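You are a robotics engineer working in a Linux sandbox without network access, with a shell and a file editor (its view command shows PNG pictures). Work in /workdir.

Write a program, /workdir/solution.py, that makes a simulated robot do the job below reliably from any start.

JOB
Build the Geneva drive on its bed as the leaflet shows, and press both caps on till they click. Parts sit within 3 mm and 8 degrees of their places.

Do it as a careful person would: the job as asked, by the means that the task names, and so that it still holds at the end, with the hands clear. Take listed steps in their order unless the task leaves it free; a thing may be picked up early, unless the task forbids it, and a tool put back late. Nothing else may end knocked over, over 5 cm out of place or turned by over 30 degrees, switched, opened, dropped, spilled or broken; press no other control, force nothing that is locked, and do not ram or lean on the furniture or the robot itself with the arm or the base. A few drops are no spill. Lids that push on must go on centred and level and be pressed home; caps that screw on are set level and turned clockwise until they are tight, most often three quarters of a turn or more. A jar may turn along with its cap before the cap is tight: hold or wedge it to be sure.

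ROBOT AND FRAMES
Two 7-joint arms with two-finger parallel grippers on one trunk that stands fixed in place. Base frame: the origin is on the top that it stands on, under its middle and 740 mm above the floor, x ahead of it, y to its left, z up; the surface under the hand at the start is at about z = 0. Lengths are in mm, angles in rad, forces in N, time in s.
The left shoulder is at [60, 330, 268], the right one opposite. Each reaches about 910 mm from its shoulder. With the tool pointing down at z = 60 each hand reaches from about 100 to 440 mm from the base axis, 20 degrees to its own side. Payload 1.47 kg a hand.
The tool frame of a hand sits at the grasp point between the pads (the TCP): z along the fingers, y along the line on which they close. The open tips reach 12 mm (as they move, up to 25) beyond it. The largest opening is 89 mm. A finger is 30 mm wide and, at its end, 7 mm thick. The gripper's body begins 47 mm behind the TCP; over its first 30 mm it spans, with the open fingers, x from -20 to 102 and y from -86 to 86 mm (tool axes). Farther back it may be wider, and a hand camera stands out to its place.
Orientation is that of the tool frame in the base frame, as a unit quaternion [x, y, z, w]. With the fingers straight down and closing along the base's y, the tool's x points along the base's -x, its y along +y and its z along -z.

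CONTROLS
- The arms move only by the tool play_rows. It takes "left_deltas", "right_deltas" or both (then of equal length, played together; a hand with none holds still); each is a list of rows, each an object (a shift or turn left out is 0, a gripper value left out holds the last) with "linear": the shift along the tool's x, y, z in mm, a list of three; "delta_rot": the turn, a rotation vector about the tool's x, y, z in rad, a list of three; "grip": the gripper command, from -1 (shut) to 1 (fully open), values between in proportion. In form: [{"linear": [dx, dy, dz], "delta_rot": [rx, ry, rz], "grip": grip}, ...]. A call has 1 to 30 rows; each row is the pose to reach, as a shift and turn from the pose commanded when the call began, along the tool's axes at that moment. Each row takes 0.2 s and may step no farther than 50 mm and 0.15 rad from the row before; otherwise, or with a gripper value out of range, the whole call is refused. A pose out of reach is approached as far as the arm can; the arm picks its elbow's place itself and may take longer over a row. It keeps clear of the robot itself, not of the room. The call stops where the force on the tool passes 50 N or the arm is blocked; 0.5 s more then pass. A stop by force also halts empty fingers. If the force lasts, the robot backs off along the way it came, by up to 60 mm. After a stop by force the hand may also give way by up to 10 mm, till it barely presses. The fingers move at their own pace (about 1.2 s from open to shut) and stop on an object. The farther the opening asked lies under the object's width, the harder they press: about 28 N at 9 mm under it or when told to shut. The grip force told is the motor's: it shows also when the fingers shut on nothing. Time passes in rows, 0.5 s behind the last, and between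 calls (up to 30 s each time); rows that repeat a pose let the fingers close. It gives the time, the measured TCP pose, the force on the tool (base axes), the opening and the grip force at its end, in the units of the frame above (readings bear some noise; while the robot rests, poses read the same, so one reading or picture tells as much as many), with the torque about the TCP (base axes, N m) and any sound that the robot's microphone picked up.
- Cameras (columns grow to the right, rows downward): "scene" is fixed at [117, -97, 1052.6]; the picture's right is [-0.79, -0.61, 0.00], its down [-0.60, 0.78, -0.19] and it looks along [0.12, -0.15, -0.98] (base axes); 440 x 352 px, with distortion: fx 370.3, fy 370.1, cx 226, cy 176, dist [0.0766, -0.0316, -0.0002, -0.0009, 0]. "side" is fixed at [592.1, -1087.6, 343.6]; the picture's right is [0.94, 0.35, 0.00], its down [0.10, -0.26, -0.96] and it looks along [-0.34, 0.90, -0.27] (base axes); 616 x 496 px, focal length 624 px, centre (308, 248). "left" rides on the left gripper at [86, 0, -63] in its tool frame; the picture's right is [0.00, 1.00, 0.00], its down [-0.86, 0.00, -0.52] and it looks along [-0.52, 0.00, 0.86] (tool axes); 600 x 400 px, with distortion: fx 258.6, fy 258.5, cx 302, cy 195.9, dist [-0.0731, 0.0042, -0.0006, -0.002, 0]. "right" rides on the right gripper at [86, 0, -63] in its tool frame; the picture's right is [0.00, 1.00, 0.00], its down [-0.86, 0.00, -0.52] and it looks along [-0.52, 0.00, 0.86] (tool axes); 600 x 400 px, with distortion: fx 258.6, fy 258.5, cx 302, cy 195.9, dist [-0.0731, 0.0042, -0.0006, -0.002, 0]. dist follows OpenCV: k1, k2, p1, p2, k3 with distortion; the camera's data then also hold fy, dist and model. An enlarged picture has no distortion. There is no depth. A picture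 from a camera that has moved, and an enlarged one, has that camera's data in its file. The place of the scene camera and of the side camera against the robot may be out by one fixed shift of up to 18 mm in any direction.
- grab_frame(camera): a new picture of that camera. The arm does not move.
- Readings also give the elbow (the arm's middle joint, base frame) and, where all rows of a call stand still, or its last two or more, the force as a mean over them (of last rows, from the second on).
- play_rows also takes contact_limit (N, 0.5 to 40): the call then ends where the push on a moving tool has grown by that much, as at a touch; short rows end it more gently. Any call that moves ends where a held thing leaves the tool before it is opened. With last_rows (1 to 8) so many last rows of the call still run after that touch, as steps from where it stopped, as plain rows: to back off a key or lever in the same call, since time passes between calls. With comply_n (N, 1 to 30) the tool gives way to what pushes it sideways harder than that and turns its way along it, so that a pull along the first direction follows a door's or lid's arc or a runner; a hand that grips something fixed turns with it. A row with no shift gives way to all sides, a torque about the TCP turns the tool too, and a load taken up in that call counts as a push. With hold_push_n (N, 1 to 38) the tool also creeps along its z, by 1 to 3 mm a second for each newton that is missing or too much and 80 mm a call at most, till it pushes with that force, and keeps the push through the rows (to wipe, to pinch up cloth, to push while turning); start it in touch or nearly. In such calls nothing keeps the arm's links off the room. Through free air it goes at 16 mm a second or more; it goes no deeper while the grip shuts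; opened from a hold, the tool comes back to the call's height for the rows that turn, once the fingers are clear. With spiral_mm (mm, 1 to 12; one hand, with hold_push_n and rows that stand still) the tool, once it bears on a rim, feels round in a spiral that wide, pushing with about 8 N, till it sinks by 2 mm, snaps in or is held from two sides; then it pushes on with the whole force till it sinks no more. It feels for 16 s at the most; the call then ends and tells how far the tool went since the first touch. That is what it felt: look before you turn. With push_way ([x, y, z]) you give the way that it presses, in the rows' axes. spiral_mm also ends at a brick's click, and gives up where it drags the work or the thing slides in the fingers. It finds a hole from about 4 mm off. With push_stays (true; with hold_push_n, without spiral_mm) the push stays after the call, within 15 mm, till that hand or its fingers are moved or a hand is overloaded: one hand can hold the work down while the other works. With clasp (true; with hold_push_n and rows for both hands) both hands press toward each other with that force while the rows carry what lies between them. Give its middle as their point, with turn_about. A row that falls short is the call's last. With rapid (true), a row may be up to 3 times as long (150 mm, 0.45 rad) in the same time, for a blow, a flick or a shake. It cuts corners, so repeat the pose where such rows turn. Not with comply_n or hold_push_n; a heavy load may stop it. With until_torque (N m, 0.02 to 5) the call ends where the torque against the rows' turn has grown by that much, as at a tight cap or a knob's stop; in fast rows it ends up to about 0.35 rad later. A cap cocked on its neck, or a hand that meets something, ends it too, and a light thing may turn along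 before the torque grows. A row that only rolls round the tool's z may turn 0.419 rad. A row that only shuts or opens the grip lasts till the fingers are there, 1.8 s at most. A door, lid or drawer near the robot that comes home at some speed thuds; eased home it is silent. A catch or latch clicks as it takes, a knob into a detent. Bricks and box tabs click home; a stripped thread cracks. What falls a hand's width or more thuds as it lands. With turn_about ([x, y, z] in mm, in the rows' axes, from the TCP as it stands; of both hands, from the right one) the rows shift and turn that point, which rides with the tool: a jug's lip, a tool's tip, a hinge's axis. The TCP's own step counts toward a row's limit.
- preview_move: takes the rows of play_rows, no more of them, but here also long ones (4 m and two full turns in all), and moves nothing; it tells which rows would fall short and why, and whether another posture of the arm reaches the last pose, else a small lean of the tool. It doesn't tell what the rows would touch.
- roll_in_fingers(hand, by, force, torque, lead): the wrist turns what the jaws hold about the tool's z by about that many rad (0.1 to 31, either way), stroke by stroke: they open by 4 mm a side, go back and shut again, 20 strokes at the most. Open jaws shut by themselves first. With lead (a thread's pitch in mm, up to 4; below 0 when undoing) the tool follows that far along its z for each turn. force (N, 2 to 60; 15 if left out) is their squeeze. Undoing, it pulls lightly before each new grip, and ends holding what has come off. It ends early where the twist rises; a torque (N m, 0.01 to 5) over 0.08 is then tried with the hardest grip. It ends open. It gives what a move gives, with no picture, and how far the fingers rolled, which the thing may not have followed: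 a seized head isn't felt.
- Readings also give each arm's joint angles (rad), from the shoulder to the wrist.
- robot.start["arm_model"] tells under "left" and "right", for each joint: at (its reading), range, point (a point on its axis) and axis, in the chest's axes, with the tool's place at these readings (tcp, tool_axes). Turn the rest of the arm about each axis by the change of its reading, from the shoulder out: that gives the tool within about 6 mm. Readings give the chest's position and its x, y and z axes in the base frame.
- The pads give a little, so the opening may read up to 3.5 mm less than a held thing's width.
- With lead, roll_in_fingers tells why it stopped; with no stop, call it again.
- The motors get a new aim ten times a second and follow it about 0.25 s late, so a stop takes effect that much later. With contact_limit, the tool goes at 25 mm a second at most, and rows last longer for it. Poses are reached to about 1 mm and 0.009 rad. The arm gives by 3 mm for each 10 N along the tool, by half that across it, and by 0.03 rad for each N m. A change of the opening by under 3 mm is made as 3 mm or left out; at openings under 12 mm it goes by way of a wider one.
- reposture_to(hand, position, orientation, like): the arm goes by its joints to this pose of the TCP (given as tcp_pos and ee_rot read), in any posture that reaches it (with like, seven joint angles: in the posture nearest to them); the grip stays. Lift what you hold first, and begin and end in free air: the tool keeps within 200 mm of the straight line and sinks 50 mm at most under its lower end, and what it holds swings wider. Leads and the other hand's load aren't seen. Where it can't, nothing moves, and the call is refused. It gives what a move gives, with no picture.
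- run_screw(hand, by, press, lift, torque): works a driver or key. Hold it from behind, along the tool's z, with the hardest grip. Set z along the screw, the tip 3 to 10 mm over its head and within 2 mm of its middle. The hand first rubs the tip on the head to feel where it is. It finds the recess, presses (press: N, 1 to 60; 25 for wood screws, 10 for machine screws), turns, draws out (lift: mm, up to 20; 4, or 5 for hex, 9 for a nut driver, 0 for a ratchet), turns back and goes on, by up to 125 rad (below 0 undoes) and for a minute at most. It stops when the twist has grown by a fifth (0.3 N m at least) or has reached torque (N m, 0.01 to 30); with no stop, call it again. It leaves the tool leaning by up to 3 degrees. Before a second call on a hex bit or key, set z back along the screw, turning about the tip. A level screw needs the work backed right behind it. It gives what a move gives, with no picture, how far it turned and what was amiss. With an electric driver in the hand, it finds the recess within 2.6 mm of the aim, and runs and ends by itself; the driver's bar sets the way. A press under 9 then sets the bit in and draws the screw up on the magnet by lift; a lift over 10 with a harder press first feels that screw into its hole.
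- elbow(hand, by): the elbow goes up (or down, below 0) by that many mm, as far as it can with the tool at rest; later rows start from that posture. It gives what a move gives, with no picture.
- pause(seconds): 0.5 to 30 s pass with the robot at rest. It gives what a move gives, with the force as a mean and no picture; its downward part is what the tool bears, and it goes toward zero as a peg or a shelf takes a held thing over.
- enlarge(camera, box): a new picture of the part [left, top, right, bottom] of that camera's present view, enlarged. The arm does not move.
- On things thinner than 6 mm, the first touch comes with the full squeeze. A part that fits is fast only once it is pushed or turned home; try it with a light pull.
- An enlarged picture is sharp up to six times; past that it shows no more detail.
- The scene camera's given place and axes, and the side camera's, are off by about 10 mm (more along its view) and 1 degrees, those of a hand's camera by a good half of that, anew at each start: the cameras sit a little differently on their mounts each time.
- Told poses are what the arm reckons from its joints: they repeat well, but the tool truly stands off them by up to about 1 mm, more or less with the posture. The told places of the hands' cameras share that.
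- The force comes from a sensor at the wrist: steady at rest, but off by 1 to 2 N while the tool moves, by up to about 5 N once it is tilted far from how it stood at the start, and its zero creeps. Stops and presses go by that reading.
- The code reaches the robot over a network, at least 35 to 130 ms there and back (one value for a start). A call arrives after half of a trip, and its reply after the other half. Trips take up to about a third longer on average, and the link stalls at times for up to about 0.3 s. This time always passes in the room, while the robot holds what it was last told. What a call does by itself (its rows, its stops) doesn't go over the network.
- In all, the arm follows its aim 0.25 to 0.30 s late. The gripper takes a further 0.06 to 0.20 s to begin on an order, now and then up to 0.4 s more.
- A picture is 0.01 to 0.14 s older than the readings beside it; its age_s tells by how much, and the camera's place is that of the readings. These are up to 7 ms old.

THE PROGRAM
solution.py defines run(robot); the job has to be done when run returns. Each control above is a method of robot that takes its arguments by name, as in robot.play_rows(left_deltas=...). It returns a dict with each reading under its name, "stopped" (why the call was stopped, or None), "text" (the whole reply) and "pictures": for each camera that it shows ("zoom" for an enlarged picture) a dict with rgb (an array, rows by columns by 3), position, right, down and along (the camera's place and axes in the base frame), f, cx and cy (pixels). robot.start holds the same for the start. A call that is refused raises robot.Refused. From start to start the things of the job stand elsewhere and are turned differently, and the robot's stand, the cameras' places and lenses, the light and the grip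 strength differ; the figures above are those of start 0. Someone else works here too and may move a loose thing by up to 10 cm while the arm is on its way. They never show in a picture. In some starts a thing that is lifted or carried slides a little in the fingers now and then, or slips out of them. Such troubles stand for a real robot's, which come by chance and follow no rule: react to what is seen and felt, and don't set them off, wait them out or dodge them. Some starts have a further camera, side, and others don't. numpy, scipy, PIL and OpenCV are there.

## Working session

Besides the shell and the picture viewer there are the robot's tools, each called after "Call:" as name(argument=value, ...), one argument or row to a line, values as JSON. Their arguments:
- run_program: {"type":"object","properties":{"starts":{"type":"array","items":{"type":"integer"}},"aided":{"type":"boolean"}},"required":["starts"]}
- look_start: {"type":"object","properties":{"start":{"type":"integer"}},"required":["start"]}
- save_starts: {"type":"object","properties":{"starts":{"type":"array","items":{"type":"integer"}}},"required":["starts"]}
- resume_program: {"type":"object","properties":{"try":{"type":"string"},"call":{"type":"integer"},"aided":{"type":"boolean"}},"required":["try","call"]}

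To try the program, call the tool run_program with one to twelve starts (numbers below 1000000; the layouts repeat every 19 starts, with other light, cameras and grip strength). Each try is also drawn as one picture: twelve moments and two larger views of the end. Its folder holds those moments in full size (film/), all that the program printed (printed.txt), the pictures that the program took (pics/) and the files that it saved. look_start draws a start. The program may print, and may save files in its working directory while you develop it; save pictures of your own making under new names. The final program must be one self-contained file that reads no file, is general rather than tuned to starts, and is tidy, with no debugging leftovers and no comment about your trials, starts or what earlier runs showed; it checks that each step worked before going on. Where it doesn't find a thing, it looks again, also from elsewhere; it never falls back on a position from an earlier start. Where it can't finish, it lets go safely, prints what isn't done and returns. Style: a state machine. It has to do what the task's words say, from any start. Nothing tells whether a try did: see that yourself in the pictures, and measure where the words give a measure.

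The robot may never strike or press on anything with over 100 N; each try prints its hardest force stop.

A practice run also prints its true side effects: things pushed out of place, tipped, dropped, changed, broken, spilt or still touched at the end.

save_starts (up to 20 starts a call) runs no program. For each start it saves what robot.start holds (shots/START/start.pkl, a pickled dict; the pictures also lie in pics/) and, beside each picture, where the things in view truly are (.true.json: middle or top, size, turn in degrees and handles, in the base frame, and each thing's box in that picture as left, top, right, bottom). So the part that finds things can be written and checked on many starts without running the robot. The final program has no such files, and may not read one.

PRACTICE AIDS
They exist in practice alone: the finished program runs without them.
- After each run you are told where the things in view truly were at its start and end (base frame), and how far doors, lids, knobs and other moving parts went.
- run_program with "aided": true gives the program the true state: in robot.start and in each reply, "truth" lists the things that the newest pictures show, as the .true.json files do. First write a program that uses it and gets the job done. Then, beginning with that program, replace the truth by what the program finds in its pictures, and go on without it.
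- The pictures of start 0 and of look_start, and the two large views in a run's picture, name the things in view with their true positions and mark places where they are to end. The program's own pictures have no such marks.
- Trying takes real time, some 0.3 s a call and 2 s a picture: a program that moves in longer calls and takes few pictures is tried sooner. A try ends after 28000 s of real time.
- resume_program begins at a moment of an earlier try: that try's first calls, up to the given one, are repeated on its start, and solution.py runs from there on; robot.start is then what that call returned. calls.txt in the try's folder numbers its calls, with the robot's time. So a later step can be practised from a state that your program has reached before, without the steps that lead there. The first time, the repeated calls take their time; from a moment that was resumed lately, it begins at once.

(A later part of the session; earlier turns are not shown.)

```bash
cd /workdir; cat src/20_vision.py src/22_fit.py src/24_camera.py src/26_find.py
```

```text
# ------------------------------------------------------------------ pictures


class View:
    """A picture without distortion and the camera that took it."""

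    def __init__(self, rgb, pose, f, centre):
        self.rgb, self.pose, self.f, self.centre = rgb, pose, f, np.asarray(centre, float)
        self.size = np.array(rgb.shape[1::-1])
        self.tone = cv2.GaussianBlur(np.log(rgb.astype(np.float32) + 20), (0, 0), 1.0)
        self.light = cv2.GaussianBlur((rgb.astype(np.float32) / 255 + 0.08) ** 2, (0, 0), 1.0)

    def reduced(self, by):
        rgb = cv2.resize(self.rgb, None, fx=1 / by, fy=1 / by, interpolation=cv2.INTER_AREA)
        return View(rgb, self.pose, self.f / by, (self.centre + 0.5) / by - 0.5)

    @property
    def eye(self):
        return self.pose[:3, 3]

    def project(self, points):
        local = (points - self.eye) @ self.pose[:3, :3]
        return self.centre + self.f * local[..., :2] / np.maximum(local[..., 2:], 1.0)

    def scale(self, point):
        """Pixels to the millimetre at a point."""
        return self.f / max((point - self.eye) @ self.pose[:3, 2], 1.0)

    def on_plane(self, pixels, z):
        rays = np.c_[(np.atleast_2d(pixels) - self.centre) / self.f, np.ones(len(np.atleast_2d(pixels)))] @ self.pose[:3, :3].T
        return self.eye + rays * (self.eye[2] - z) / np.maximum(-rays[:, 2:], 1e-3)

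    def shows(self, pixels, margin=2):
        return ((pixels >= margin) & (pixels < self.size - 1 - margin)).all(-1)

    def edges(self, shape, pose, spacing, others=()):
        """World points, pixels and unit image normals on the visible edges of a shape."""
        points, along = shape.edge_points(apply(inv(pose), self.eye), spacing / self.scale(apply(pose, shape.middle)))
        points, along = apply(pose, points), along @ pose[:3, :3].T
        pixels = self.project(points)
        tangent = self.project(points + 0.1 * along) - pixels
        seen = self.shows(pixels) & (norm(tangent, axis=1) > 0.02 * self.scale(pose[:3, 3]))
        for other, at in others:
            back = inv(at)
            seen[seen] = ~other.hides(apply(back, points[seen]), apply(back, self.eye))
        return points[seen], pixels[seen], unit(tangent[seen])[:, ::-1] * (1, -1)

    def peaks(self, pixels, normals, reach):
        """Offsets along the normals at which edges lie, and how clear each is."""
        steps = np.arange(-2 * reach - 1, 2 * reach + 2) / 2
        light = 0
        for aside in (-1.5, 0, 1.5):
            at = (pixels + aside * normals[:, ::-1] * (1, -1))[:, None] + steps[:, None] * normals[:, None]
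            light = light + cv2.remap(self.light, at.astype(np.float32), None, cv2.INTER_LINEAR, borderMode=cv2.BORDER_REPLICATE)
        rise = light[:, 2:] - light[:, :-2]
        slope, contrast = norm(rise, axis=2), norm(rise / light[:, 1:-1], axis=2)[:, 1:-1]
        left, middle, right = slope[:, :-2], slope[:, 1:-1], slope[:, 2:]
        peak = (middle > left) & (middle >= right)
        fine = np.where(peak, 0.25 * (left - right) / np.minimum(left + right - 2 * middle, -1e-6), 0)
        return steps[2:-2] + fine, peak * contrast ** 2 / (contrast ** 2 + 0.1 ** 2)


def nudged(pose, step, pivot):
    """The pose shifted by step[:3] and turned by step[3:] about the pivot."""
    turn = spin(step[3:])
    return frame(turn @ (pose[:3, 3] - pivot) + pivot + step[:3], turn @ pose[:3, :3])


def pixel_jacobian(view, points, normals, pivot):
    """How far each edge point moves along its normal as its body shifts and turns about the pivot."""
    local = (points - view.eye) @ view.pose[:3, :3]
    push = np.c_[normals, -(normals * local[:, :2]).sum(1) / local[:, 2]] * view.f / local[:, 2:]
    push = push @ view.pose[:3, :3].T
    return np.c_[push, np.cross(points - pivot, push)]


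def settle(jacobian, offsets, clarity, stiffness, drift, widths):
    """The step that lays most edge points on edges, found with an ever narrower tolerance."""
    step = np.zeros(jacobian.shape[1])
    for width in widths:
        pull = clarity * np.exp(-0.5 * ((offsets - (jacobian @ step)[:, None]) / width) ** 2)
        total = pull.sum(1) + 1e-9
        weight = total / (total + 0.3) / width ** 2
        step = np.linalg.solve(jacobian.T * weight @ jacobian + stiffness,
                               jacobian.T @ (weight * (pull * offsets).sum(1) / total) - stiffness @ drift)
    return step


def support(view, shape, pose, others=()):
    """The share of the shape's edges that the picture backs; less if few of them are in view."""
    _, pixels, normals = view.edges(shape, pose, 4, others)
    if len(pixels) < 8:
        return 0.0
    offsets, clarity = view.peaks(pixels, normals, 3)
    return float((clarity * (np.abs(offsets) < 1.2)).max(1).sum() / max(len(pixels), 30))


def refine(view, shape, pose, slack, others=()):
    """Fits the pose to the edges in the view; slack is how far each of its six figures may be off."""
    stiffness = np.diag(1 / np.asarray(slack, float) ** 2)
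    first = pose
    for widths in (np.geomspace(4, 1, 8), np.geomspace(1.5, 0.7, 6), np.full(4, 0.7)):
        pivot = apply(pose, shape.middle)
        points, pixels, normals = view.edges(shape, pose, 4, others)
        if not len(points):
            break
        drift = np.r_[pivot - apply(first, shape.middle), rotvec(pose @ inv(first))]
        step = settle(pixel_jacobian(view, points, normals, pivot), *view.peaks(pixels, normals, 8), stiffness, drift, widths)
        pose = nudged(pose, step, pivot)
    return pose


def sweep(view, shape, poses, reach, others=(), size=40):
    """Slides each pose by up to reach mm across the picture; gives (score, pose) of its best place."""
    centre = apply(poses[0], shape.middle)
    scale = view.scale(centre)
    shrink = min(1.0, size / (shape.radius * scale))
    slide = int(reach * scale * shrink) + 1
    half = slide + int(2.2 * shape.radius * scale * shrink) + 2
    origin = view.project(centre) - half / shrink
    tone = cv2.GaussianBlur(view.tone, (0, 0), 0.5 / shrink) if shrink < 0.7 else view.tone
    patch = cv2.warpAffine(tone, np.c_[np.eye(2) * shrink, -origin * shrink], (2 * half + 1,) * 2, borderMode=cv2.BORDER_REPLICATE)
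    dx, dy = cv2.Sobel(patch, -1, 1, 0, scale=0.125), cv2.Sobel(patch, -1, 0, 1, scale=0.125)
    xx, xy, yy = (dx * dx).sum(2), (dx * dy).sum(2), (dy * dy).sum(2)
    maps = []
    for angle in np.arange(12) * np.pi / 12:
        c, s = np.cos(angle), np.sin(angle)
        across = c * c * xx + 2 * c * s * xy + s * s * yy
        maps.append(((across / (xx + yy + 1e-9)) ** 4 * across / (across + 0.04 ** 2)).astype(np.float32))
    found = []
    for pose in poses:
        _, pixels, normals = view.edges(shape, pose, 2.5 / shrink, others)
        cells = np.round((pixels - origin) * shrink).astype(int) - slide
        bins = np.round(np.arctan2(normals[:, 1], normals[:, 0]) / (np.pi / 12)).astype(int) % 12
        inside = ((cells >= 0) & (cells <= 2 * (half - slide))).all(1)
        total = np.zeros((2 * slide + 1,) * 2, np.float32)
        for (u, v), k in zip(cells[inside], bins[inside]):
            total += maps[k][v:v + 2 * slide + 1, u:u + 2 * slide + 1]
        _, best, _, at = cv2.minMaxLoc(total)
        middle = apply(pose, shape.middle)
        moved = view.on_plane(view.project(middle) + (np.array(at) - slide) / shrink, middle[2])[0]
        found.append((best / max(inside.sum(), 20), shifted(pose, moved - middle)))
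    return sorted(found, key=lambda item: -item[0])


def told_place(picture):
    axes = np.array([picture["right"], picture["down"], picture["along"]]).T
    return frame(picture["position"], Rotation.from_matrix(axes).as_matrix())


class Camera:
    """Takes pictures; fix is how far it truly stands off its told place."""

    def __init__(self, robot, name):
        self.robot, self.name, self.fix = robot, name, np.eye(4)
        picture = robot.start["pictures"][name]
        self.whole = View(picture["rgb"], told_place(picture), picture["f"], (picture["cx"], picture["cy"]))

    def enlarge(self, centre, zoom):
        half = (self.whole.size - 1) / zoom / 2
        centre = np.clip(centre, half + 0.2, self.whole.size - half - 0.2)
        picture = self.robot.enlarge(camera=self.name, box=np.r_[centre - half, centre + half].tolist())["pictures"]["zoom"]
        return View(picture["rgb"], told_place(picture) @ self.fix, picture["f"], (picture["cx"], picture["cy"]))

    def close_up(self, points):
        """A picture just wide enough to show the points."""
        pixels = self.whole.project(points)
        low, high = np.clip([pixels.min(0), pixels.max(0)], 0, self.whole.size)
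        return self.enlarge((low + high) / 2, np.clip((self.whole.size / (high - low + 6)).min(), 1, 3.5))

    def panorama(self, tiles=3):
        """All that the camera sees, pieced together from enlarged pictures."""
        f, centre, size = self.whole.f * tiles, self.whole.centre * tiles, self.whole.size * tiles
        rgb = np.full((size[1], size[0], 3), np.nan, np.float32)
        for place in np.ndindex(tiles, tiles):
            tile = self.enlarge((np.array(place) + 0.5) * self.whole.size / tiles, 0.94 * tiles)
            warp = np.c_[np.eye(2) * f / tile.f, centre - tile.centre * f / tile.f]
            piece = cv2.warpAffine(tile.rgb + np.float32(1), warp, rgb.shape[1::-1], borderValue=(np.nan,) * 3)
            shared = np.isfinite(piece + rgb).all(2)
            gain = np.median(rgb[shared] / piece[shared]) if shared.any() else 1
            rgb = np.where(np.isfinite(rgb), rgb, piece * gain)
        return View(np.nan_to_num(rgb), tile.pose, f, centre)


class Chart:
    """A picture laid flat on the bench, telling where the bench's wood is covered by something else."""

    CELL, CORNER, SIZE = 2.0, np.array([-250.0, -850.0]), (700, 800)
    GRAIN = np.array([0.14, 0.22, 0.38])    # how much the wood's own tint varies

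    def __init__(self, view, blockers):
        self.view = view
        tone = cv2.GaussianBlur(np.log(view.rgb.astype(np.float32) + 6), (0, 0), 1.2)
        tint = np.dstack([tone[..., 0] - tone[..., 1], tone[..., 1] - tone[..., 2], tone.mean(2)])
        self.seen = (view.rgb.max(2) > 0).astype(np.uint8)
        for ball in blockers[(blockers[:, :3] - view.eye) @ view.pose[:3, 2] > blockers[:, 3]]:
            cv2.circle(self.seen, tuple(view.project(ball[:3]).astype(int).tolist()), int(ball[3] * view.scale(ball[:3])), 0, -1)
        warm = (tint[..., 0] > 0.2) & (tint[..., 1] > 0.2)
        wood = warm & (norm(tint[..., :2] - np.median(tint[warm, :2], axis=0), axis=2) < 0.15) if warm.any() else warm
        small = cv2.resize(np.dstack([tint, np.ones_like(wood)]) * wood[..., None], None, fx=0.125, fy=0.125, interpolation=cv2.INTER_AREA)
        small = cv2.GaussianBlur(small, (0, 0), 5) + 0.02 * small.mean((0, 1)) + 1e-9
        self.tint = tint - cv2.resize(small[..., :3] / small[..., 3:], tint.shape[1::-1])
        self.odd = np.clip(norm(self.tint / self.GRAIN, axis=2) - 0.7, 0, 1).astype(np.float32)
        self.hues = {"any": self.odd, "black": self.odd * (self.tint[..., :2].sum(2) < -0.1),
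                     "yellow": self.odd * (self.tint[..., 1] - self.tint[..., 0] > 0.2)}

    def likeness(self, tint):
        """Where the picture has a tint rather than that of the wood or the bed."""
        own, *grounds = (norm((self.tint - other) / self.GRAIN, axis=2) for other in (tint, WOOD, SHADE, GREEN))
        return np.float32(own < np.min(grounds, axis=0).clip(0, 3))

    def flatten(self, image, z):
        """The image over the chart's cells, at a height."""
        cells = np.array([(0, 0), (1, 0), (0, 1), (1, 1)], np.float32) * self.view.size.min() / 8 + self.view.size / 2
        places = (self.view.on_plane(cells, z)[:, :2] - self.CORNER) / self.CELL
        warp = cv2.getPerspectiveTransform(cells.astype(np.float32), places.astype(np.float32))
        image = cv2.GaussianBlur(image.astype(np.float32), (0, 0), 0.8)
        ahead = (np.dstack([self.cells(), np.full(self.SIZE[::-1], z)]) - self.view.eye) @ self.view.pose[:3, 2] > 0
        return cv2.warpPerspective(image, warp, self.SIZE) * ahead

    def cells(self):
        return np.dstack(np.meshgrid(*map(np.arange, self.SIZE))) * self.CELL + self.CORNER

    def cover(self, shape, pose):
        """Takes what a thing covers out of the search."""
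        if ((apply(pose, shape.corners) - self.view.eye) @ self.view.pose[:3, 2]).max() < 1:
            return
        outline = cv2.convexHull(self.view.project(apply(pose, shape.corners)).clip(-1e4, 1e4).astype(np.int32))
        cv2.fillConvexPoly(self.seen, outline, 0)
        cv2.polylines(self.seen, [outline], True, 0, 7)

    def spots(self, kind, marked, count):
        """Places where the marked pixels make a patch of a part's size, best first."""
        (inner, outer), z = kind.spot, kind.rest + 0.8 * kind.shape.middle[2]
        seen, odd = self.flatten(self.seen, z), self.flatten(marked * self.seen, z)
        reach = int(outer / self.CELL) + 5
        distance = np.hypot(*np.mgrid[-reach:reach + 1, -reach:reach + 1]) * self.CELL
        disc, ring = (distance <= inner) * 1.0, ((distance > outer + 2) & (distance <= outer + 10)) * 1.0
        stand = cv2.filter2D(odd, -1, disc / disc.sum()) - 1.5 * cv2.filter2D(odd + 0.3 * (1 - seen), -1, ring / ring.sum())
        for _ in range(count):
            _, best, _, at = cv2.minMaxLoc(stand)
            if best < 0.08:
                return
            yield np.r_[np.array(at) * self.CELL + self.CORNER, z]
            cv2.circle(stand, at, reach, 0, -1)

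    def sample(self, image, points, outside=0.0):
        pixels = self.view.project(points)
        u, v = np.moveaxis(np.clip(pixels, 0, self.view.size - 1).astype(int), -1, 0)
        return np.where(self.view.shows(pixels) & (self.seen[v, u] > 0), image[v, u], outside)

    def is_bare(self, shape, pose):
        """Whether the picture shows plain wood where a thing is thought to be."""
        return self.sample(self.odd, apply(pose, shape.cloud), outside=1.0).mean() < 0.25

    def leaflet(self):
        """The best fit of a board of paper that stands on the wood, as (score, pose of its lower edge)."""
        paper = cv2.GaussianBlur(np.where((self.tint[..., 0] < -0.15) & (self.tint[..., 2] > -0.1), 1.0, self.odd - 1), (0, 0), 3)
        face = apply(LEAFLET_LEAN, [(x, y, 0) for x in np.linspace(-198, 198, 7) for y in (12, 100, 200, 290)])
        beside = np.vstack([apply(LEAFLET_LEAN, [(x, y, 0) for x in (-226, 226) for y in (10, 50, 90, 130)]),
                            [(x, -16, 0) for x in np.linspace(-190, 190, 8)]])
        places, yaws = self.cells()[::10, ::10].reshape(-1, 2), np.arange(0, TAU, 0.1)
        places = places[self.sample(paper, np.c_[places, np.zeros(len(places))], -1) > -0.9]
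        for _ in range(2):
            scores = [self.sample(paper, apply(flat(yaw=yaw), face) + np.c_[places, 0 * places[:, 0]][:, None]).mean(1)
                      - self.sample(paper, apply(flat(yaw=yaw), beside) + np.c_[places, 0 * places[:, 0]][:, None]).mean(1)
                      for yaw in yaws]
            k, n = np.unravel_index(np.argmax(scores), np.shape(scores))
            best = scores[k][n], flat(*places[n], 0, yaws[k])
            places, yaws = places[n] + np.mgrid[-20:21:4, -20:21:4].reshape(2, -1).T, yaws[k] + np.arange(-0.1, 0.11, 0.02)
        return best

    def outline_match(self, kind, pose):
        """How well a part's outline agrees with what stands out from the wood, 1 at best."""
        mask = np.zeros(self.seen.shape, np.uint8)
        for prism in kind.shape.prisms:
            rings = [self.view.project(apply(pose, np.c_[prism.outline, np.full(len(prism.outline), z)])) for z in (prism.z0, prism.z1)]
            for polygon in rings + list(np.stack(rings + [np.roll(ring, 1, 0) for ring in rings[::-1]], 1)):
                cv2.fillPoly(mask, [np.round(polygon * 4).clip(-1e5, 1e5).astype(np.int32)], 1, shift=2)
        away = cv2.distanceTransform(1 - mask, cv2.DIST_L2, 3) / self.view.scale(pose[:3, 3])
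        inside, around, odd = mask > 0, (away > 2.5) & (away < 8), self.hues[kind.hue]
        return (odd * self.seen)[inside].sum() / max(inside.sum(), 1) - odd[around].sum() / max(around.sum(), 1)

    def candidates(self, kind):
        """Likely poses of a kind of part, as (score, pose), best first."""
        found = []
        for place in self.spots(kind, self.hues[kind.hue], 4 if kind.period else 10):
            poses = [flat(*place[:2], kind.rest, yaw) @ flat(*-kind.shape.middle[:2]) for yaw in kind.turns(0.07)]
            edges, pose = sweep(self.view, kind.shape, poses, min(3 + kind.spot[1] - kind.spot[0], 25))[0]
            found.append(((2 * edges + self.outline_match(kind, pose)) / 3, pose))
        return sorted(found, key=lambda item: -item[0])
```

```bash
cd /workdir; cat src/40_bench.py src/45_pilot.py
```

```text
# ------------------------------------------------------------------ what is known of the bench

# How far a thing's x, y, z and its turns about these may be off when it is looked at.
RESTING = (4, 4, 0.03, 0.0003, 0.0003, 0.1)
PROPPED = (4, 4, 3, 0.1, 0.1, 0.1)
FREE = (10, 10, 10, 0.04, 0.04, 0.06)
IN_HAND = (0.7, 0.7, 2, 0.01, 0.01, 0.02)
ON_POST = (1, 1, 0.03, 0.0003, 0.0003, 0.05)
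SLIDING = (0.7, 0.7, 2, 0.005, 0.005, 0.05)


class Thing:
    """A thing with its pose on what carries it: the bench (None), another thing, or an arm."""

    def __init__(self, kind, base=None, seat=None, depth=0.0):
        self.kind, self.shape = kind, kind.shape
        self.base, self.seat, self.depth = base, seat, depth    # where it belongs, and how far it slides on
        self.carrier, self.local, self.doubt, self.slack = None, None, 0.0, RESTING
        self.fitted = self.handled = self.strayed = False       # a strayed part may lie any way up
        self.last_place, self.missed_at = None, []

    @property
    def known(self):
        return self.local is not None

    @property
    def pose(self):
        return self.local if self.carrier is None else self.carrier.pose @ self.local

    @property
    def middle(self):
        return apply(self.pose, self.shape.middle)

    @property
    def home(self):
        return self.base.pose @ self.seat

    @property
    def nominal(self):
        """Its home if what it sits on is turned just as the leaflet shows."""
        return self.base.nominal @ self.seat if self.base else self.pose

    @property
    def height(self):
        """How far it stands above its home."""
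        return self.pose[2, 3] - self.home[2, 3]

    @property
    def threaded(self):
        """Whether it is on its post, pin or hexagon, or in its socket."""
        return norm(self.pose[:2, 3] - self.home[:2, 3]) < 4.5 and self.height < self.depth - 1 and self.pose[2, 2] > 0.99

    @property
    def askew(self):
        """How far it is turned from the way the leaflet shows."""
        return wrap(yaw_of(self.pose) - yaw_of(self.nominal), self.kind.period) if self.kind.period else 0.0

    def put(self, pose, carrier=None, doubt=0.0):
        self.carrier, self.doubt = carrier, doubt
        self.local = pose if carrier is None else inv(carrier.pose) @ pose

    def forget(self):
        self.last_place = self.middle
        self.carrier, self.local, self.fitted, self.strayed = None, None, False, True

    def misses(self, place):
        """How often it was looked for in vain at a place."""
        return sum(norm((place - other)[:2]) < 15 for other in self.missed_at)

    def balls(self, margin):
        return np.c_[apply(self.pose, self.shape.cloud), np.full(len(self.shape.cloud), margin)]


class Bench:
    """The bed, the parts in the leaflet's order, and what else is in the arms' way."""

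    def __init__(self, arms):
        self.arms = arms
        self.bed, self.block, self.leaflet = Thing(BED_KIND), Thing(BLOCK_KIND), Thing(LEAFLET_KIND)
        crank = Thing(CRANK_KIND, self.bed, flat(CRANK_POST, 0, 23), 53)
        star = Thing(STAR_KIND, self.bed, flat(STAR_POST, 0, 32), 44)
        self.parts = [Thing(SHORT_KIND, self.bed, flat(CRANK_POST, 0, 15), 61),
                      Thing(TALL_KIND, self.bed, flat(STAR_POST, 0, 15), 61),
                      crank, Thing(ROLLER_KIND, crank, flat(-35, 0, 8), 12), star,
                      Thing(HANDLE_KIND, crank, flat(0, 0, 33), 10), Thing(DIAL_KIND, star, flat(0, 0, 24), 10),
                      Thing(POINTER_KIND, self.bed, flat(SOCKET, 0, 15), 15),
                      Thing(CAP_KIND, self.bed, flat(CRANK_POST, 0, 66.5), 9.5),
                      Thing(CAP_KIND, self.bed, flat(STAR_POST, 0, 66.5), 9.5)]

    def things(self, but=()):
        """The things whose places are known and that no hand holds."""
        return [thing for thing in (self.bed, self.block, *self.parts)
                if thing.known and thing is not self.held and thing not in but]

    @property
    def cruise(self):
        """The height above which nothing stands on the bench but the leaflet."""
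        return max([76] + [apply(thing.pose, thing.shape.corners)[:, 2].max() for thing in self.things()]) + 12

    @property
    def held(self):
        return next((part for part in self.parts if isinstance(part.carrier, Arm)), None)

    @property
    def main_arm(self):
        return min(self.arms, key=lambda arm: norm(arm.linkage.shoulder - self.bed.middle))

    def way_up(self, part, grasp):
        """The tool's poses from its grasp on a part to where the part is above everything."""
        upward = part.depth + 3 if part.threaded or part.kind is POINTER_KIND else 3
        return [part.pose @ grasp] + ascent(part.pose @ grasp, max(self.cruise - part.shape.lowest(part.pose), 20), upward)

    def other(self, arm):
        return self.arms[1 - self.arms.index(arm)]

    def fixtures(self, arm):
        """Balls round what is tall: the mast, the other arm and the leaflet."""
        balls = [MAST, self.other(arm).balls(STOWED)]
        if self.leaflet.known:
            face = apply(LEAFLET_LEAN, [(x, y, -6) for x in np.linspace(-205, 205, 22) for y in np.linspace(10, 300, 16)])
            rear = [(x, y, z) for x in np.linspace(-190, 190, 7) for y in (170, 240, 310, 380) for z in (50, 130, 210)]
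            balls += [np.c_[apply(self.leaflet.pose, face), np.full(len(face), 14 + self.leaflet.doubt)],
                      np.c_[apply(self.leaflet.pose, rear), np.full(len(rear), 50 + self.leaflet.doubt)]]
        return np.vstack(balls)

    def room(self, arm, touching=(), without=()):
        """The space round an arm; it may come right up to the bed's things and to those in touching."""
        exact = [thing for thing in self.things() if thing.fitted or thing in touching or thing is self.bed and not thing.doubt]
        things = [thing.balls(0 if thing in exact else 2.5 + thing.doubt / 2) for thing in self.things(without)]
        return Room(arm, self.other(arm), self.fixtures(arm), things)

    def free_places(self, part):
        """Poses for a part on bare patches of the bench, within easy reach of the arm that is nearest to the bed."""
        arm = self.main_arm
        places = np.vstack([arc(*arm.linkage.shoulder[:2], radius, -2, 2, 40 / radius) for radius in range(300, 600, 40)])
        used = cv2.convexHull(np.float32([thing.middle[:2] for thing in self.things()] + [(60, -330), (60, 330)]))
        places = places[[cv2.pointPolygonTest(used, tuple(place), True) > -30 for place in places]]
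        solid = self.room(arm, without=[part]).solid
        solid = solid[solid[:, 2] < 250]
        clear = (cdist(places, solid[:, :2]) - solid[:, 3]).min(1) - part.shape.radius
        merit = np.minimum(clear, 90) - 0.05 * norm(places - part.middle[:2], axis=1)
        return [flat(*places[k], 0, yaw) for k in np.argsort(-merit)[:8] if clear[k] > 25 for yaw in np.arange(8) * TAU / 8]


class Room:
    """Tells which poses an arm can take without touching anything."""

    def __init__(self, arm, other, fixtures, things):
        self.arm, self.linkage = arm, arm.linkage
        self.solid = np.vstack([fixtures, arm.linkage.column, *things])
        self.tall = np.vstack([fixtures, *(balls[balls[:, 2] > 55][::5] for balls in things)])
        # The robot keeps a hand well away from the other arm and from its own arm's foot.
        self.guarded = np.vstack([self.solid, other.balls(STOWED) + (0, 0, 0, 70), arm.linkage.column + (0, 0, 0, 8),
                                  (*arm.linkage.shoulder[:2], 55, 82)])

    def gap(self, tool, opening, held=None):
        """The least distance from the hand, and what it holds, to anything else."""
        bodies = [(hand_shape(round(opening)), tool, self.guarded)] + ([(held.shape, tool @ held.local, self.solid)] if held else [])
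        return min(min(gap_to_boxes(shape, pose, balls), shape.lowest(pose)) for shape, pose, balls in bodies)

    def reaches(self, tool, spare=0.0):
        """Whether the arm gets there, with that much to spare both ways, and its links stay clear."""
        if any(norm(pose[:3, 3] - tool[:3, 3]) < 20 and norm(rotvec(inv(pose) @ tool)) < 0.15 for pose in self.arm.barred):
            return False
        outward = unit((tool[:3, 3] - self.linkage.shoulder) * (1, 1, 0))
        for shift in {-spare / 3, 0, spare}:
            joints = self.linkage.posture(shifted(tool, shift * outward))
            if joints is None or gap_between(self.linkage.balls(joints), self.tall) < 5:
                return False
        return True

    def rate(self, tool, opening, above):
        """How good a pose is to come down to from the one above; None if it won't do."""
        wrist = abs(self.linkage.polar(tool)[3])
        if wrist > 2.7 or self.gap(tool, opening) < 0.5 or not (self.reaches(tool, 12) and self.reaches(above, 12)):
            return None
        gap = min(self.gap(tool + share * (above - tool), opening) for share in (0.1, 0.3, 0.6, 1))
        straightness = max(0.5 - abs(self.linkage.posture(tool)[5]), 0)     # a straight wrist moves jerkily
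        return min(gap, 9) - 0.6 * wrist ** 2 - 25 * straightness if gap > 0.5 else None

    def routes(self, goal, opening, held=None):
        """Lists of poses that lead clear of everything from the arm's place to the goal."""
        here = self.arm.pose
        ends = [(pose[:3, 3], self.gap(pose, opening, held) - 0.5, self.reaches(pose)) for pose in (here, goal)]

        def passable(pose):
            near = [end for end in ends if norm(pose[:3, 3] - end[0]) < 100]
            return (self.gap(pose, opening, held) >= min([8] + [end[1] for end in near])
                    and (self.reaches(pose) or not all(end[2] for end in near)))

        for stations in detours(self.arm.polar(), self.linkage.polar(goal)):
            poses = self.arm.swing(*stations)
            if all(map(passable, poses[2::4])) and all(map(passable, poses)):
                yield poses


def detours(start, end):
    """Lists of polar stations that lead to the end: the direct way first, then higher, nearer in, or at random."""
    low = max(start[2], end[2])
    for height in sorted({low, low + 50, *(z for z in (250, 340, 420) if z > low)}):
        for farthest in [1000] + [limit for limit in (560, 440, 320) if limit < max(start[1], end[1])]:
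            yield [np.r_[at[0], min(at[1], farthest), height, at[3:]] for at in (start, end)] + [end]
    chance = np.random.default_rng(0)
    for _ in range(400):
        stations = [start + (end - start) * share for share in np.sort(chance.random(2) * 1.4 - 0.2).clip(0, 1)]
        for station in stations:
            station[:3] += chance.normal(0, 0.2), chance.normal(0, 80), abs(chance.normal(0, 120))
            station[1] = max(station[1], 100)
        yield stations + [end]


# ------------------------------------------------------------------ choosing a grasp

TILTS = ((0,), (0.2, -0.2), (0.37, -0.37), (0.55, -0.5), (0.72, -0.58), (0.9,))
STEEPEST = 1.1              # the most that the tool tilts to stand a part up
PLAYS = (11.0, 5.0)         # how much wider than a part the jaws open round it: as a rule, and where room is short


def grasp_pose(grip, yaw, tilt):
    """The tool in a part's frame, with the fingers' lowest corner just above the grip's low end."""
    side = -1 if tilt < 0 else 1
    lead = min(15 * np.cos(tilt), max(3.5, 0.15 * (grip.high - grip.low) / max(abs(np.tan(tilt)), 1e-6)))
    corner = np.array([grip.x - side * lead * np.cos(yaw), -side * lead * np.sin(yaw), grip.low + 1.5])
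    axes = pointing_down(yaw, tilt)
    return frame(corner - axes @ (-15 * side, 0, tip_reach(grip.width)), axes)


def ascent(tool, rise, upward=3.0):
    """Poses that raise the tool by rise: straight up at first, then back along the fingers."""
    low = shifted(tool, (0, 0, min(upward, rise)))
    return straight(tool, low, 6) + straight(low, shifted(low, tool[:3, 2] * max(rise - upward, 0) / tool[2, 2]), 16)


def twins(kind, pose):
    """All the poses in which a part looks as it does in the given one."""
    return [pose @ flat(yaw=yaw) for yaw in np.arange(0, TAU - 0.01, kind.period or TAU / 24)]


def nearest_twin(kind, pose, other):
    """Of the poses in which a part looks as it does in the given one, the nearest to the other."""
    turn = yaw_of(inv(pose) @ other)
    return pose @ flat(yaw=turn - (wrap(turn, kind.period) if kind.period else 0))


def stance_for(part, rotation, grasp, opening):
    """A held part's pose, turned so, as low over the origin as it and the hand can go."""
    pose = part.shape.standing(rotation)
    return shifted(pose, (0, 0, max(1 - hand_shape(round(opening)).lowest(pose @ grasp), 0)))


def righting_ways(part, play):
    """Grasps on a part that lies over and the stances that they can turn it to, as (merit, grip, grasp, stance)."""
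    up, floor = part.pose[2, :3], part.shape.lowest(part.pose)
    for grip in part.kind.grips:
        middle = np.array([grip.x, 0, (grip.low + grip.high) / 2])
        for yaw, pick, along, deep in product(grip.yaws, (0, -0.13, -0.3, -0.5), (4, 7, 11, 16, 21, 26), (2.5, 3.5, 5, 7)):
            ahead, aside, _ = up @ spin((0, 0, yaw))
            over = np.arctan2(-ahead, up[2]) % TAU
            if abs(aside) > 0.135 or over > np.pi + 0.2:
                continue
            axes, short = pointing_down(yaw, over + pick), max(over + pick - STEEPEST, 0)
            grasp = frame(middle - axes @ (along - 15, 0, tip_reach(grip.width) - deep), axes)
            stance = stance_for(part, pointing_down(yaw, over + pick - short) @ axes.T, grasp, grip.width + play)
            if fingers_shape(grip.width).lowest(part.pose @ grasp) > floor + 1.2 and part.shape.lowest(stance) < 2.5:
                hold = min(along, 30 - along, 1.5 * deep, 7)
                yield round(hold - 3 * short - (10 + 20 * short) * (short > part.kind.steady)), grip, grasp, stance


@dataclass
class Plan:
    """An arm, its grasp in the part's frame, and the pose in which the part is to be left."""

    arm: Arm
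    grip: Grip
    grasp: np.ndarray
    opening: float
    goal: np.ndarray
    final: bool = False     # else the part is only set down where it can be taken anew


def best_goal(room, goals, grasp, opening, cruise):
    """The best of the goals to bring a held part down to, as (merit, goal), or None."""
    rated = [(room.rate(goal @ grasp, opening, shifted(goal @ grasp, (0, 0, cruise - goal[2, 3]))), goal) for goal in goals]
    return max((item for item in rated if item[0] is not None), key=itemgetter(0), default=None)


class Planner:
    """Finds a way for one of the arms, the first if it can, to move a part."""

    def __init__(self, bench, part, arms):
        self.bench, self.part = bench, part
        self.rooms = [(bench.room(arm, [part]), bench.room(arm, without=[part])) for arm in arms]

    def best(self, choice, ways, play):
        """The best plan for an arm among some (grip, grasp, goals), or None."""
        (here, there), part = self.rooms[choice], self.part
        picks = [(here.rate(part.pose @ grasp, grip.width + play, self.bench.way_up(part, grasp)[-1]), grip, grasp, goals)
                 for grip, grasp, goals in ways if (part.pose @ grasp)[2, 2] < -0.5]
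        plans = []
        for merit, grip, grasp, goals in sorted((pick for pick in picks if pick[0] is not None), key=lambda pick: -pick[0]):
            end = best_goal(there, goals, grasp, grip.width + play, self.bench.cruise)
            if end:
                plans.append((merit + end[0], Plan(here.arm, grip, grasp, grip.width + play, end[1])))
            if len(plans) * len(goals) >= 16:
                break
        return max(plans, key=itemgetter(0))[1] if plans else None

    def to(self, goals, play):
        """Plans to take the part to one of the goals, the least tilted first."""
        for level, choice in sorted(np.ndindex(len(TILTS), len(self.rooms)), key=lambda pair: pair[0] + 1.5 * pair[1]):
            for grip in self.part.kind.grips:
                yield self.best(choice, [(grip, grasp_pose(grip, yaw, tilt), goals) for tilt in TILTS[level] for yaw in grip.yaws], play)

    def upright(self, places, play):
        """Plans to stand the part up at one of the places, or at least to turn it that way."""
        ways = sorted(righting_ways(self.part, play), key=lambda way: -way[0])
        for _, group in groupby(ways, key=itemgetter(0)):
            group = [(grip, grasp, [place @ stance for place in places]) for _, grip, grasp, stance in group]
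            for choice in range(len(self.rooms)):
                yield self.best(choice, group, play)

    def plan(self):
        """Straight to the part's home if that can be done, else to a better place on the bench."""
        part, places = self.part, [] if self.part.threaded else self.bench.free_places(self.part)
        for play in PLAYS:
            for plan in filter(None, self.to(twins(part.kind, part.nominal if part.threaded else part.home), play)):
                return replace(plan, final=True)
            for plan in filter(None, self.to(places, play) if part.pose[2, 2] > 0.75 else self.upright(places, play)):
                return plan
        return None


# ------------------------------------------------------------------ moving about


class Trouble(Exception):
    """A step didn't work."""


def viewpoints(arm, target, distance, turn=0.0, aside=0.0):
    """Tool poses from which the camera has a point ahead of it (or that far aside), the most upright first."""
    bearing = arm.linkage.polar(frame(target))[0]
    for (tilt, share), change in product(((0, 1), (0, 0.6), (0.4, 0.6), (0.8, 0.4), (1.1, 0.2)), (1, 1.25, 0.8, 1.5)):
        axes = pointing_down(bearing + share * turn, tilt)
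        yield frame(target - axes @ apply(arm.mount, (aside, 0, distance * change)), axes)


class Pilot:
    """Takes one arm at a time over the bench, with the other one folded away."""

    def __init__(self, bench):
        self.bench = bench

    def stow(self, arm):
        """Folds an arm away at its own side."""
        if arm.stowed:
            return
        if not (self.bench.leaflet.known and self.travel(arm, arm.rest, WIDEST)):
            high = arm.polar()
            high[1:3] = min(high[1], 520), 420
            arm.play(arm.swing(high, arm.linkage.polar(arm.rest)), WIDEST)
        arm.repose(arm.rest, STOWED)
        arm.stowed = True

    def travel(self, arm, goal, opening=None):
        """Takes an arm to a pose; tells whether there is a clear way to it."""
        if arm.stowed:
            self.stow(self.bench.other(arm))
            arm.repose(arm.rest, arm.linkage.posture(arm.rest))
            arm.stowed = False
        for poses in islice(self.bench.room(arm).routes(goal, opening or arm.opening, self.bench.held), 12):
            if arm.can(poses):
                if not arm.play(poses, opening):
                    raise Trouble(arm.reply["stopped"] or "the arm fell short")
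                arm.raise_elbow()
                return True
        arm.barred.append(goal)
        return False

    def go(self, arm, goal, opening=None):
        if not self.travel(arm, goal, opening):
            raise Trouble("there is no clear way")

    def descend(self, arm, poses):
        """Takes a hand down among the things, feeling for whatever may be in its way."""
        if not arm.can(poses):
            arm.barred.append(poses[-1])
            raise Trouble("the arm can't get down there")
        if not arm.play(poses, contact_limit=5):
            raise Trouble(arm.reply["stopped"] or "the arm fell short")

    def rise(self, arm):
        """Takes a hand up above the things: straight up if it holds one, else back along its fingers."""
        held = self.bench.held
        by = self.bench.cruise - (held.shape.lowest(held.pose) if held else arm.pose[2, 3] - 25)
        if by > 0:
            arm.play(straight(arm.pose, shifted(arm.pose, (0, 0, by)), 8) if held else ascent(arm.pose, by))

    def face(self, arm, target, *manner):
        """Brings an arm's camera to look at a point; tells whether there is a place to do so from."""
        room = self.bench.room(arm)
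        poses = (pose for pose in viewpoints(arm, target, *manner)
                 if pose[2, 3] > self.bench.cruise + 30 and room.gap(pose, WIDEST) > 15 and room.reaches(pose, 12))
        return any(self.travel(arm, pose, WIDEST) for pose in islice(poses, 3))
```

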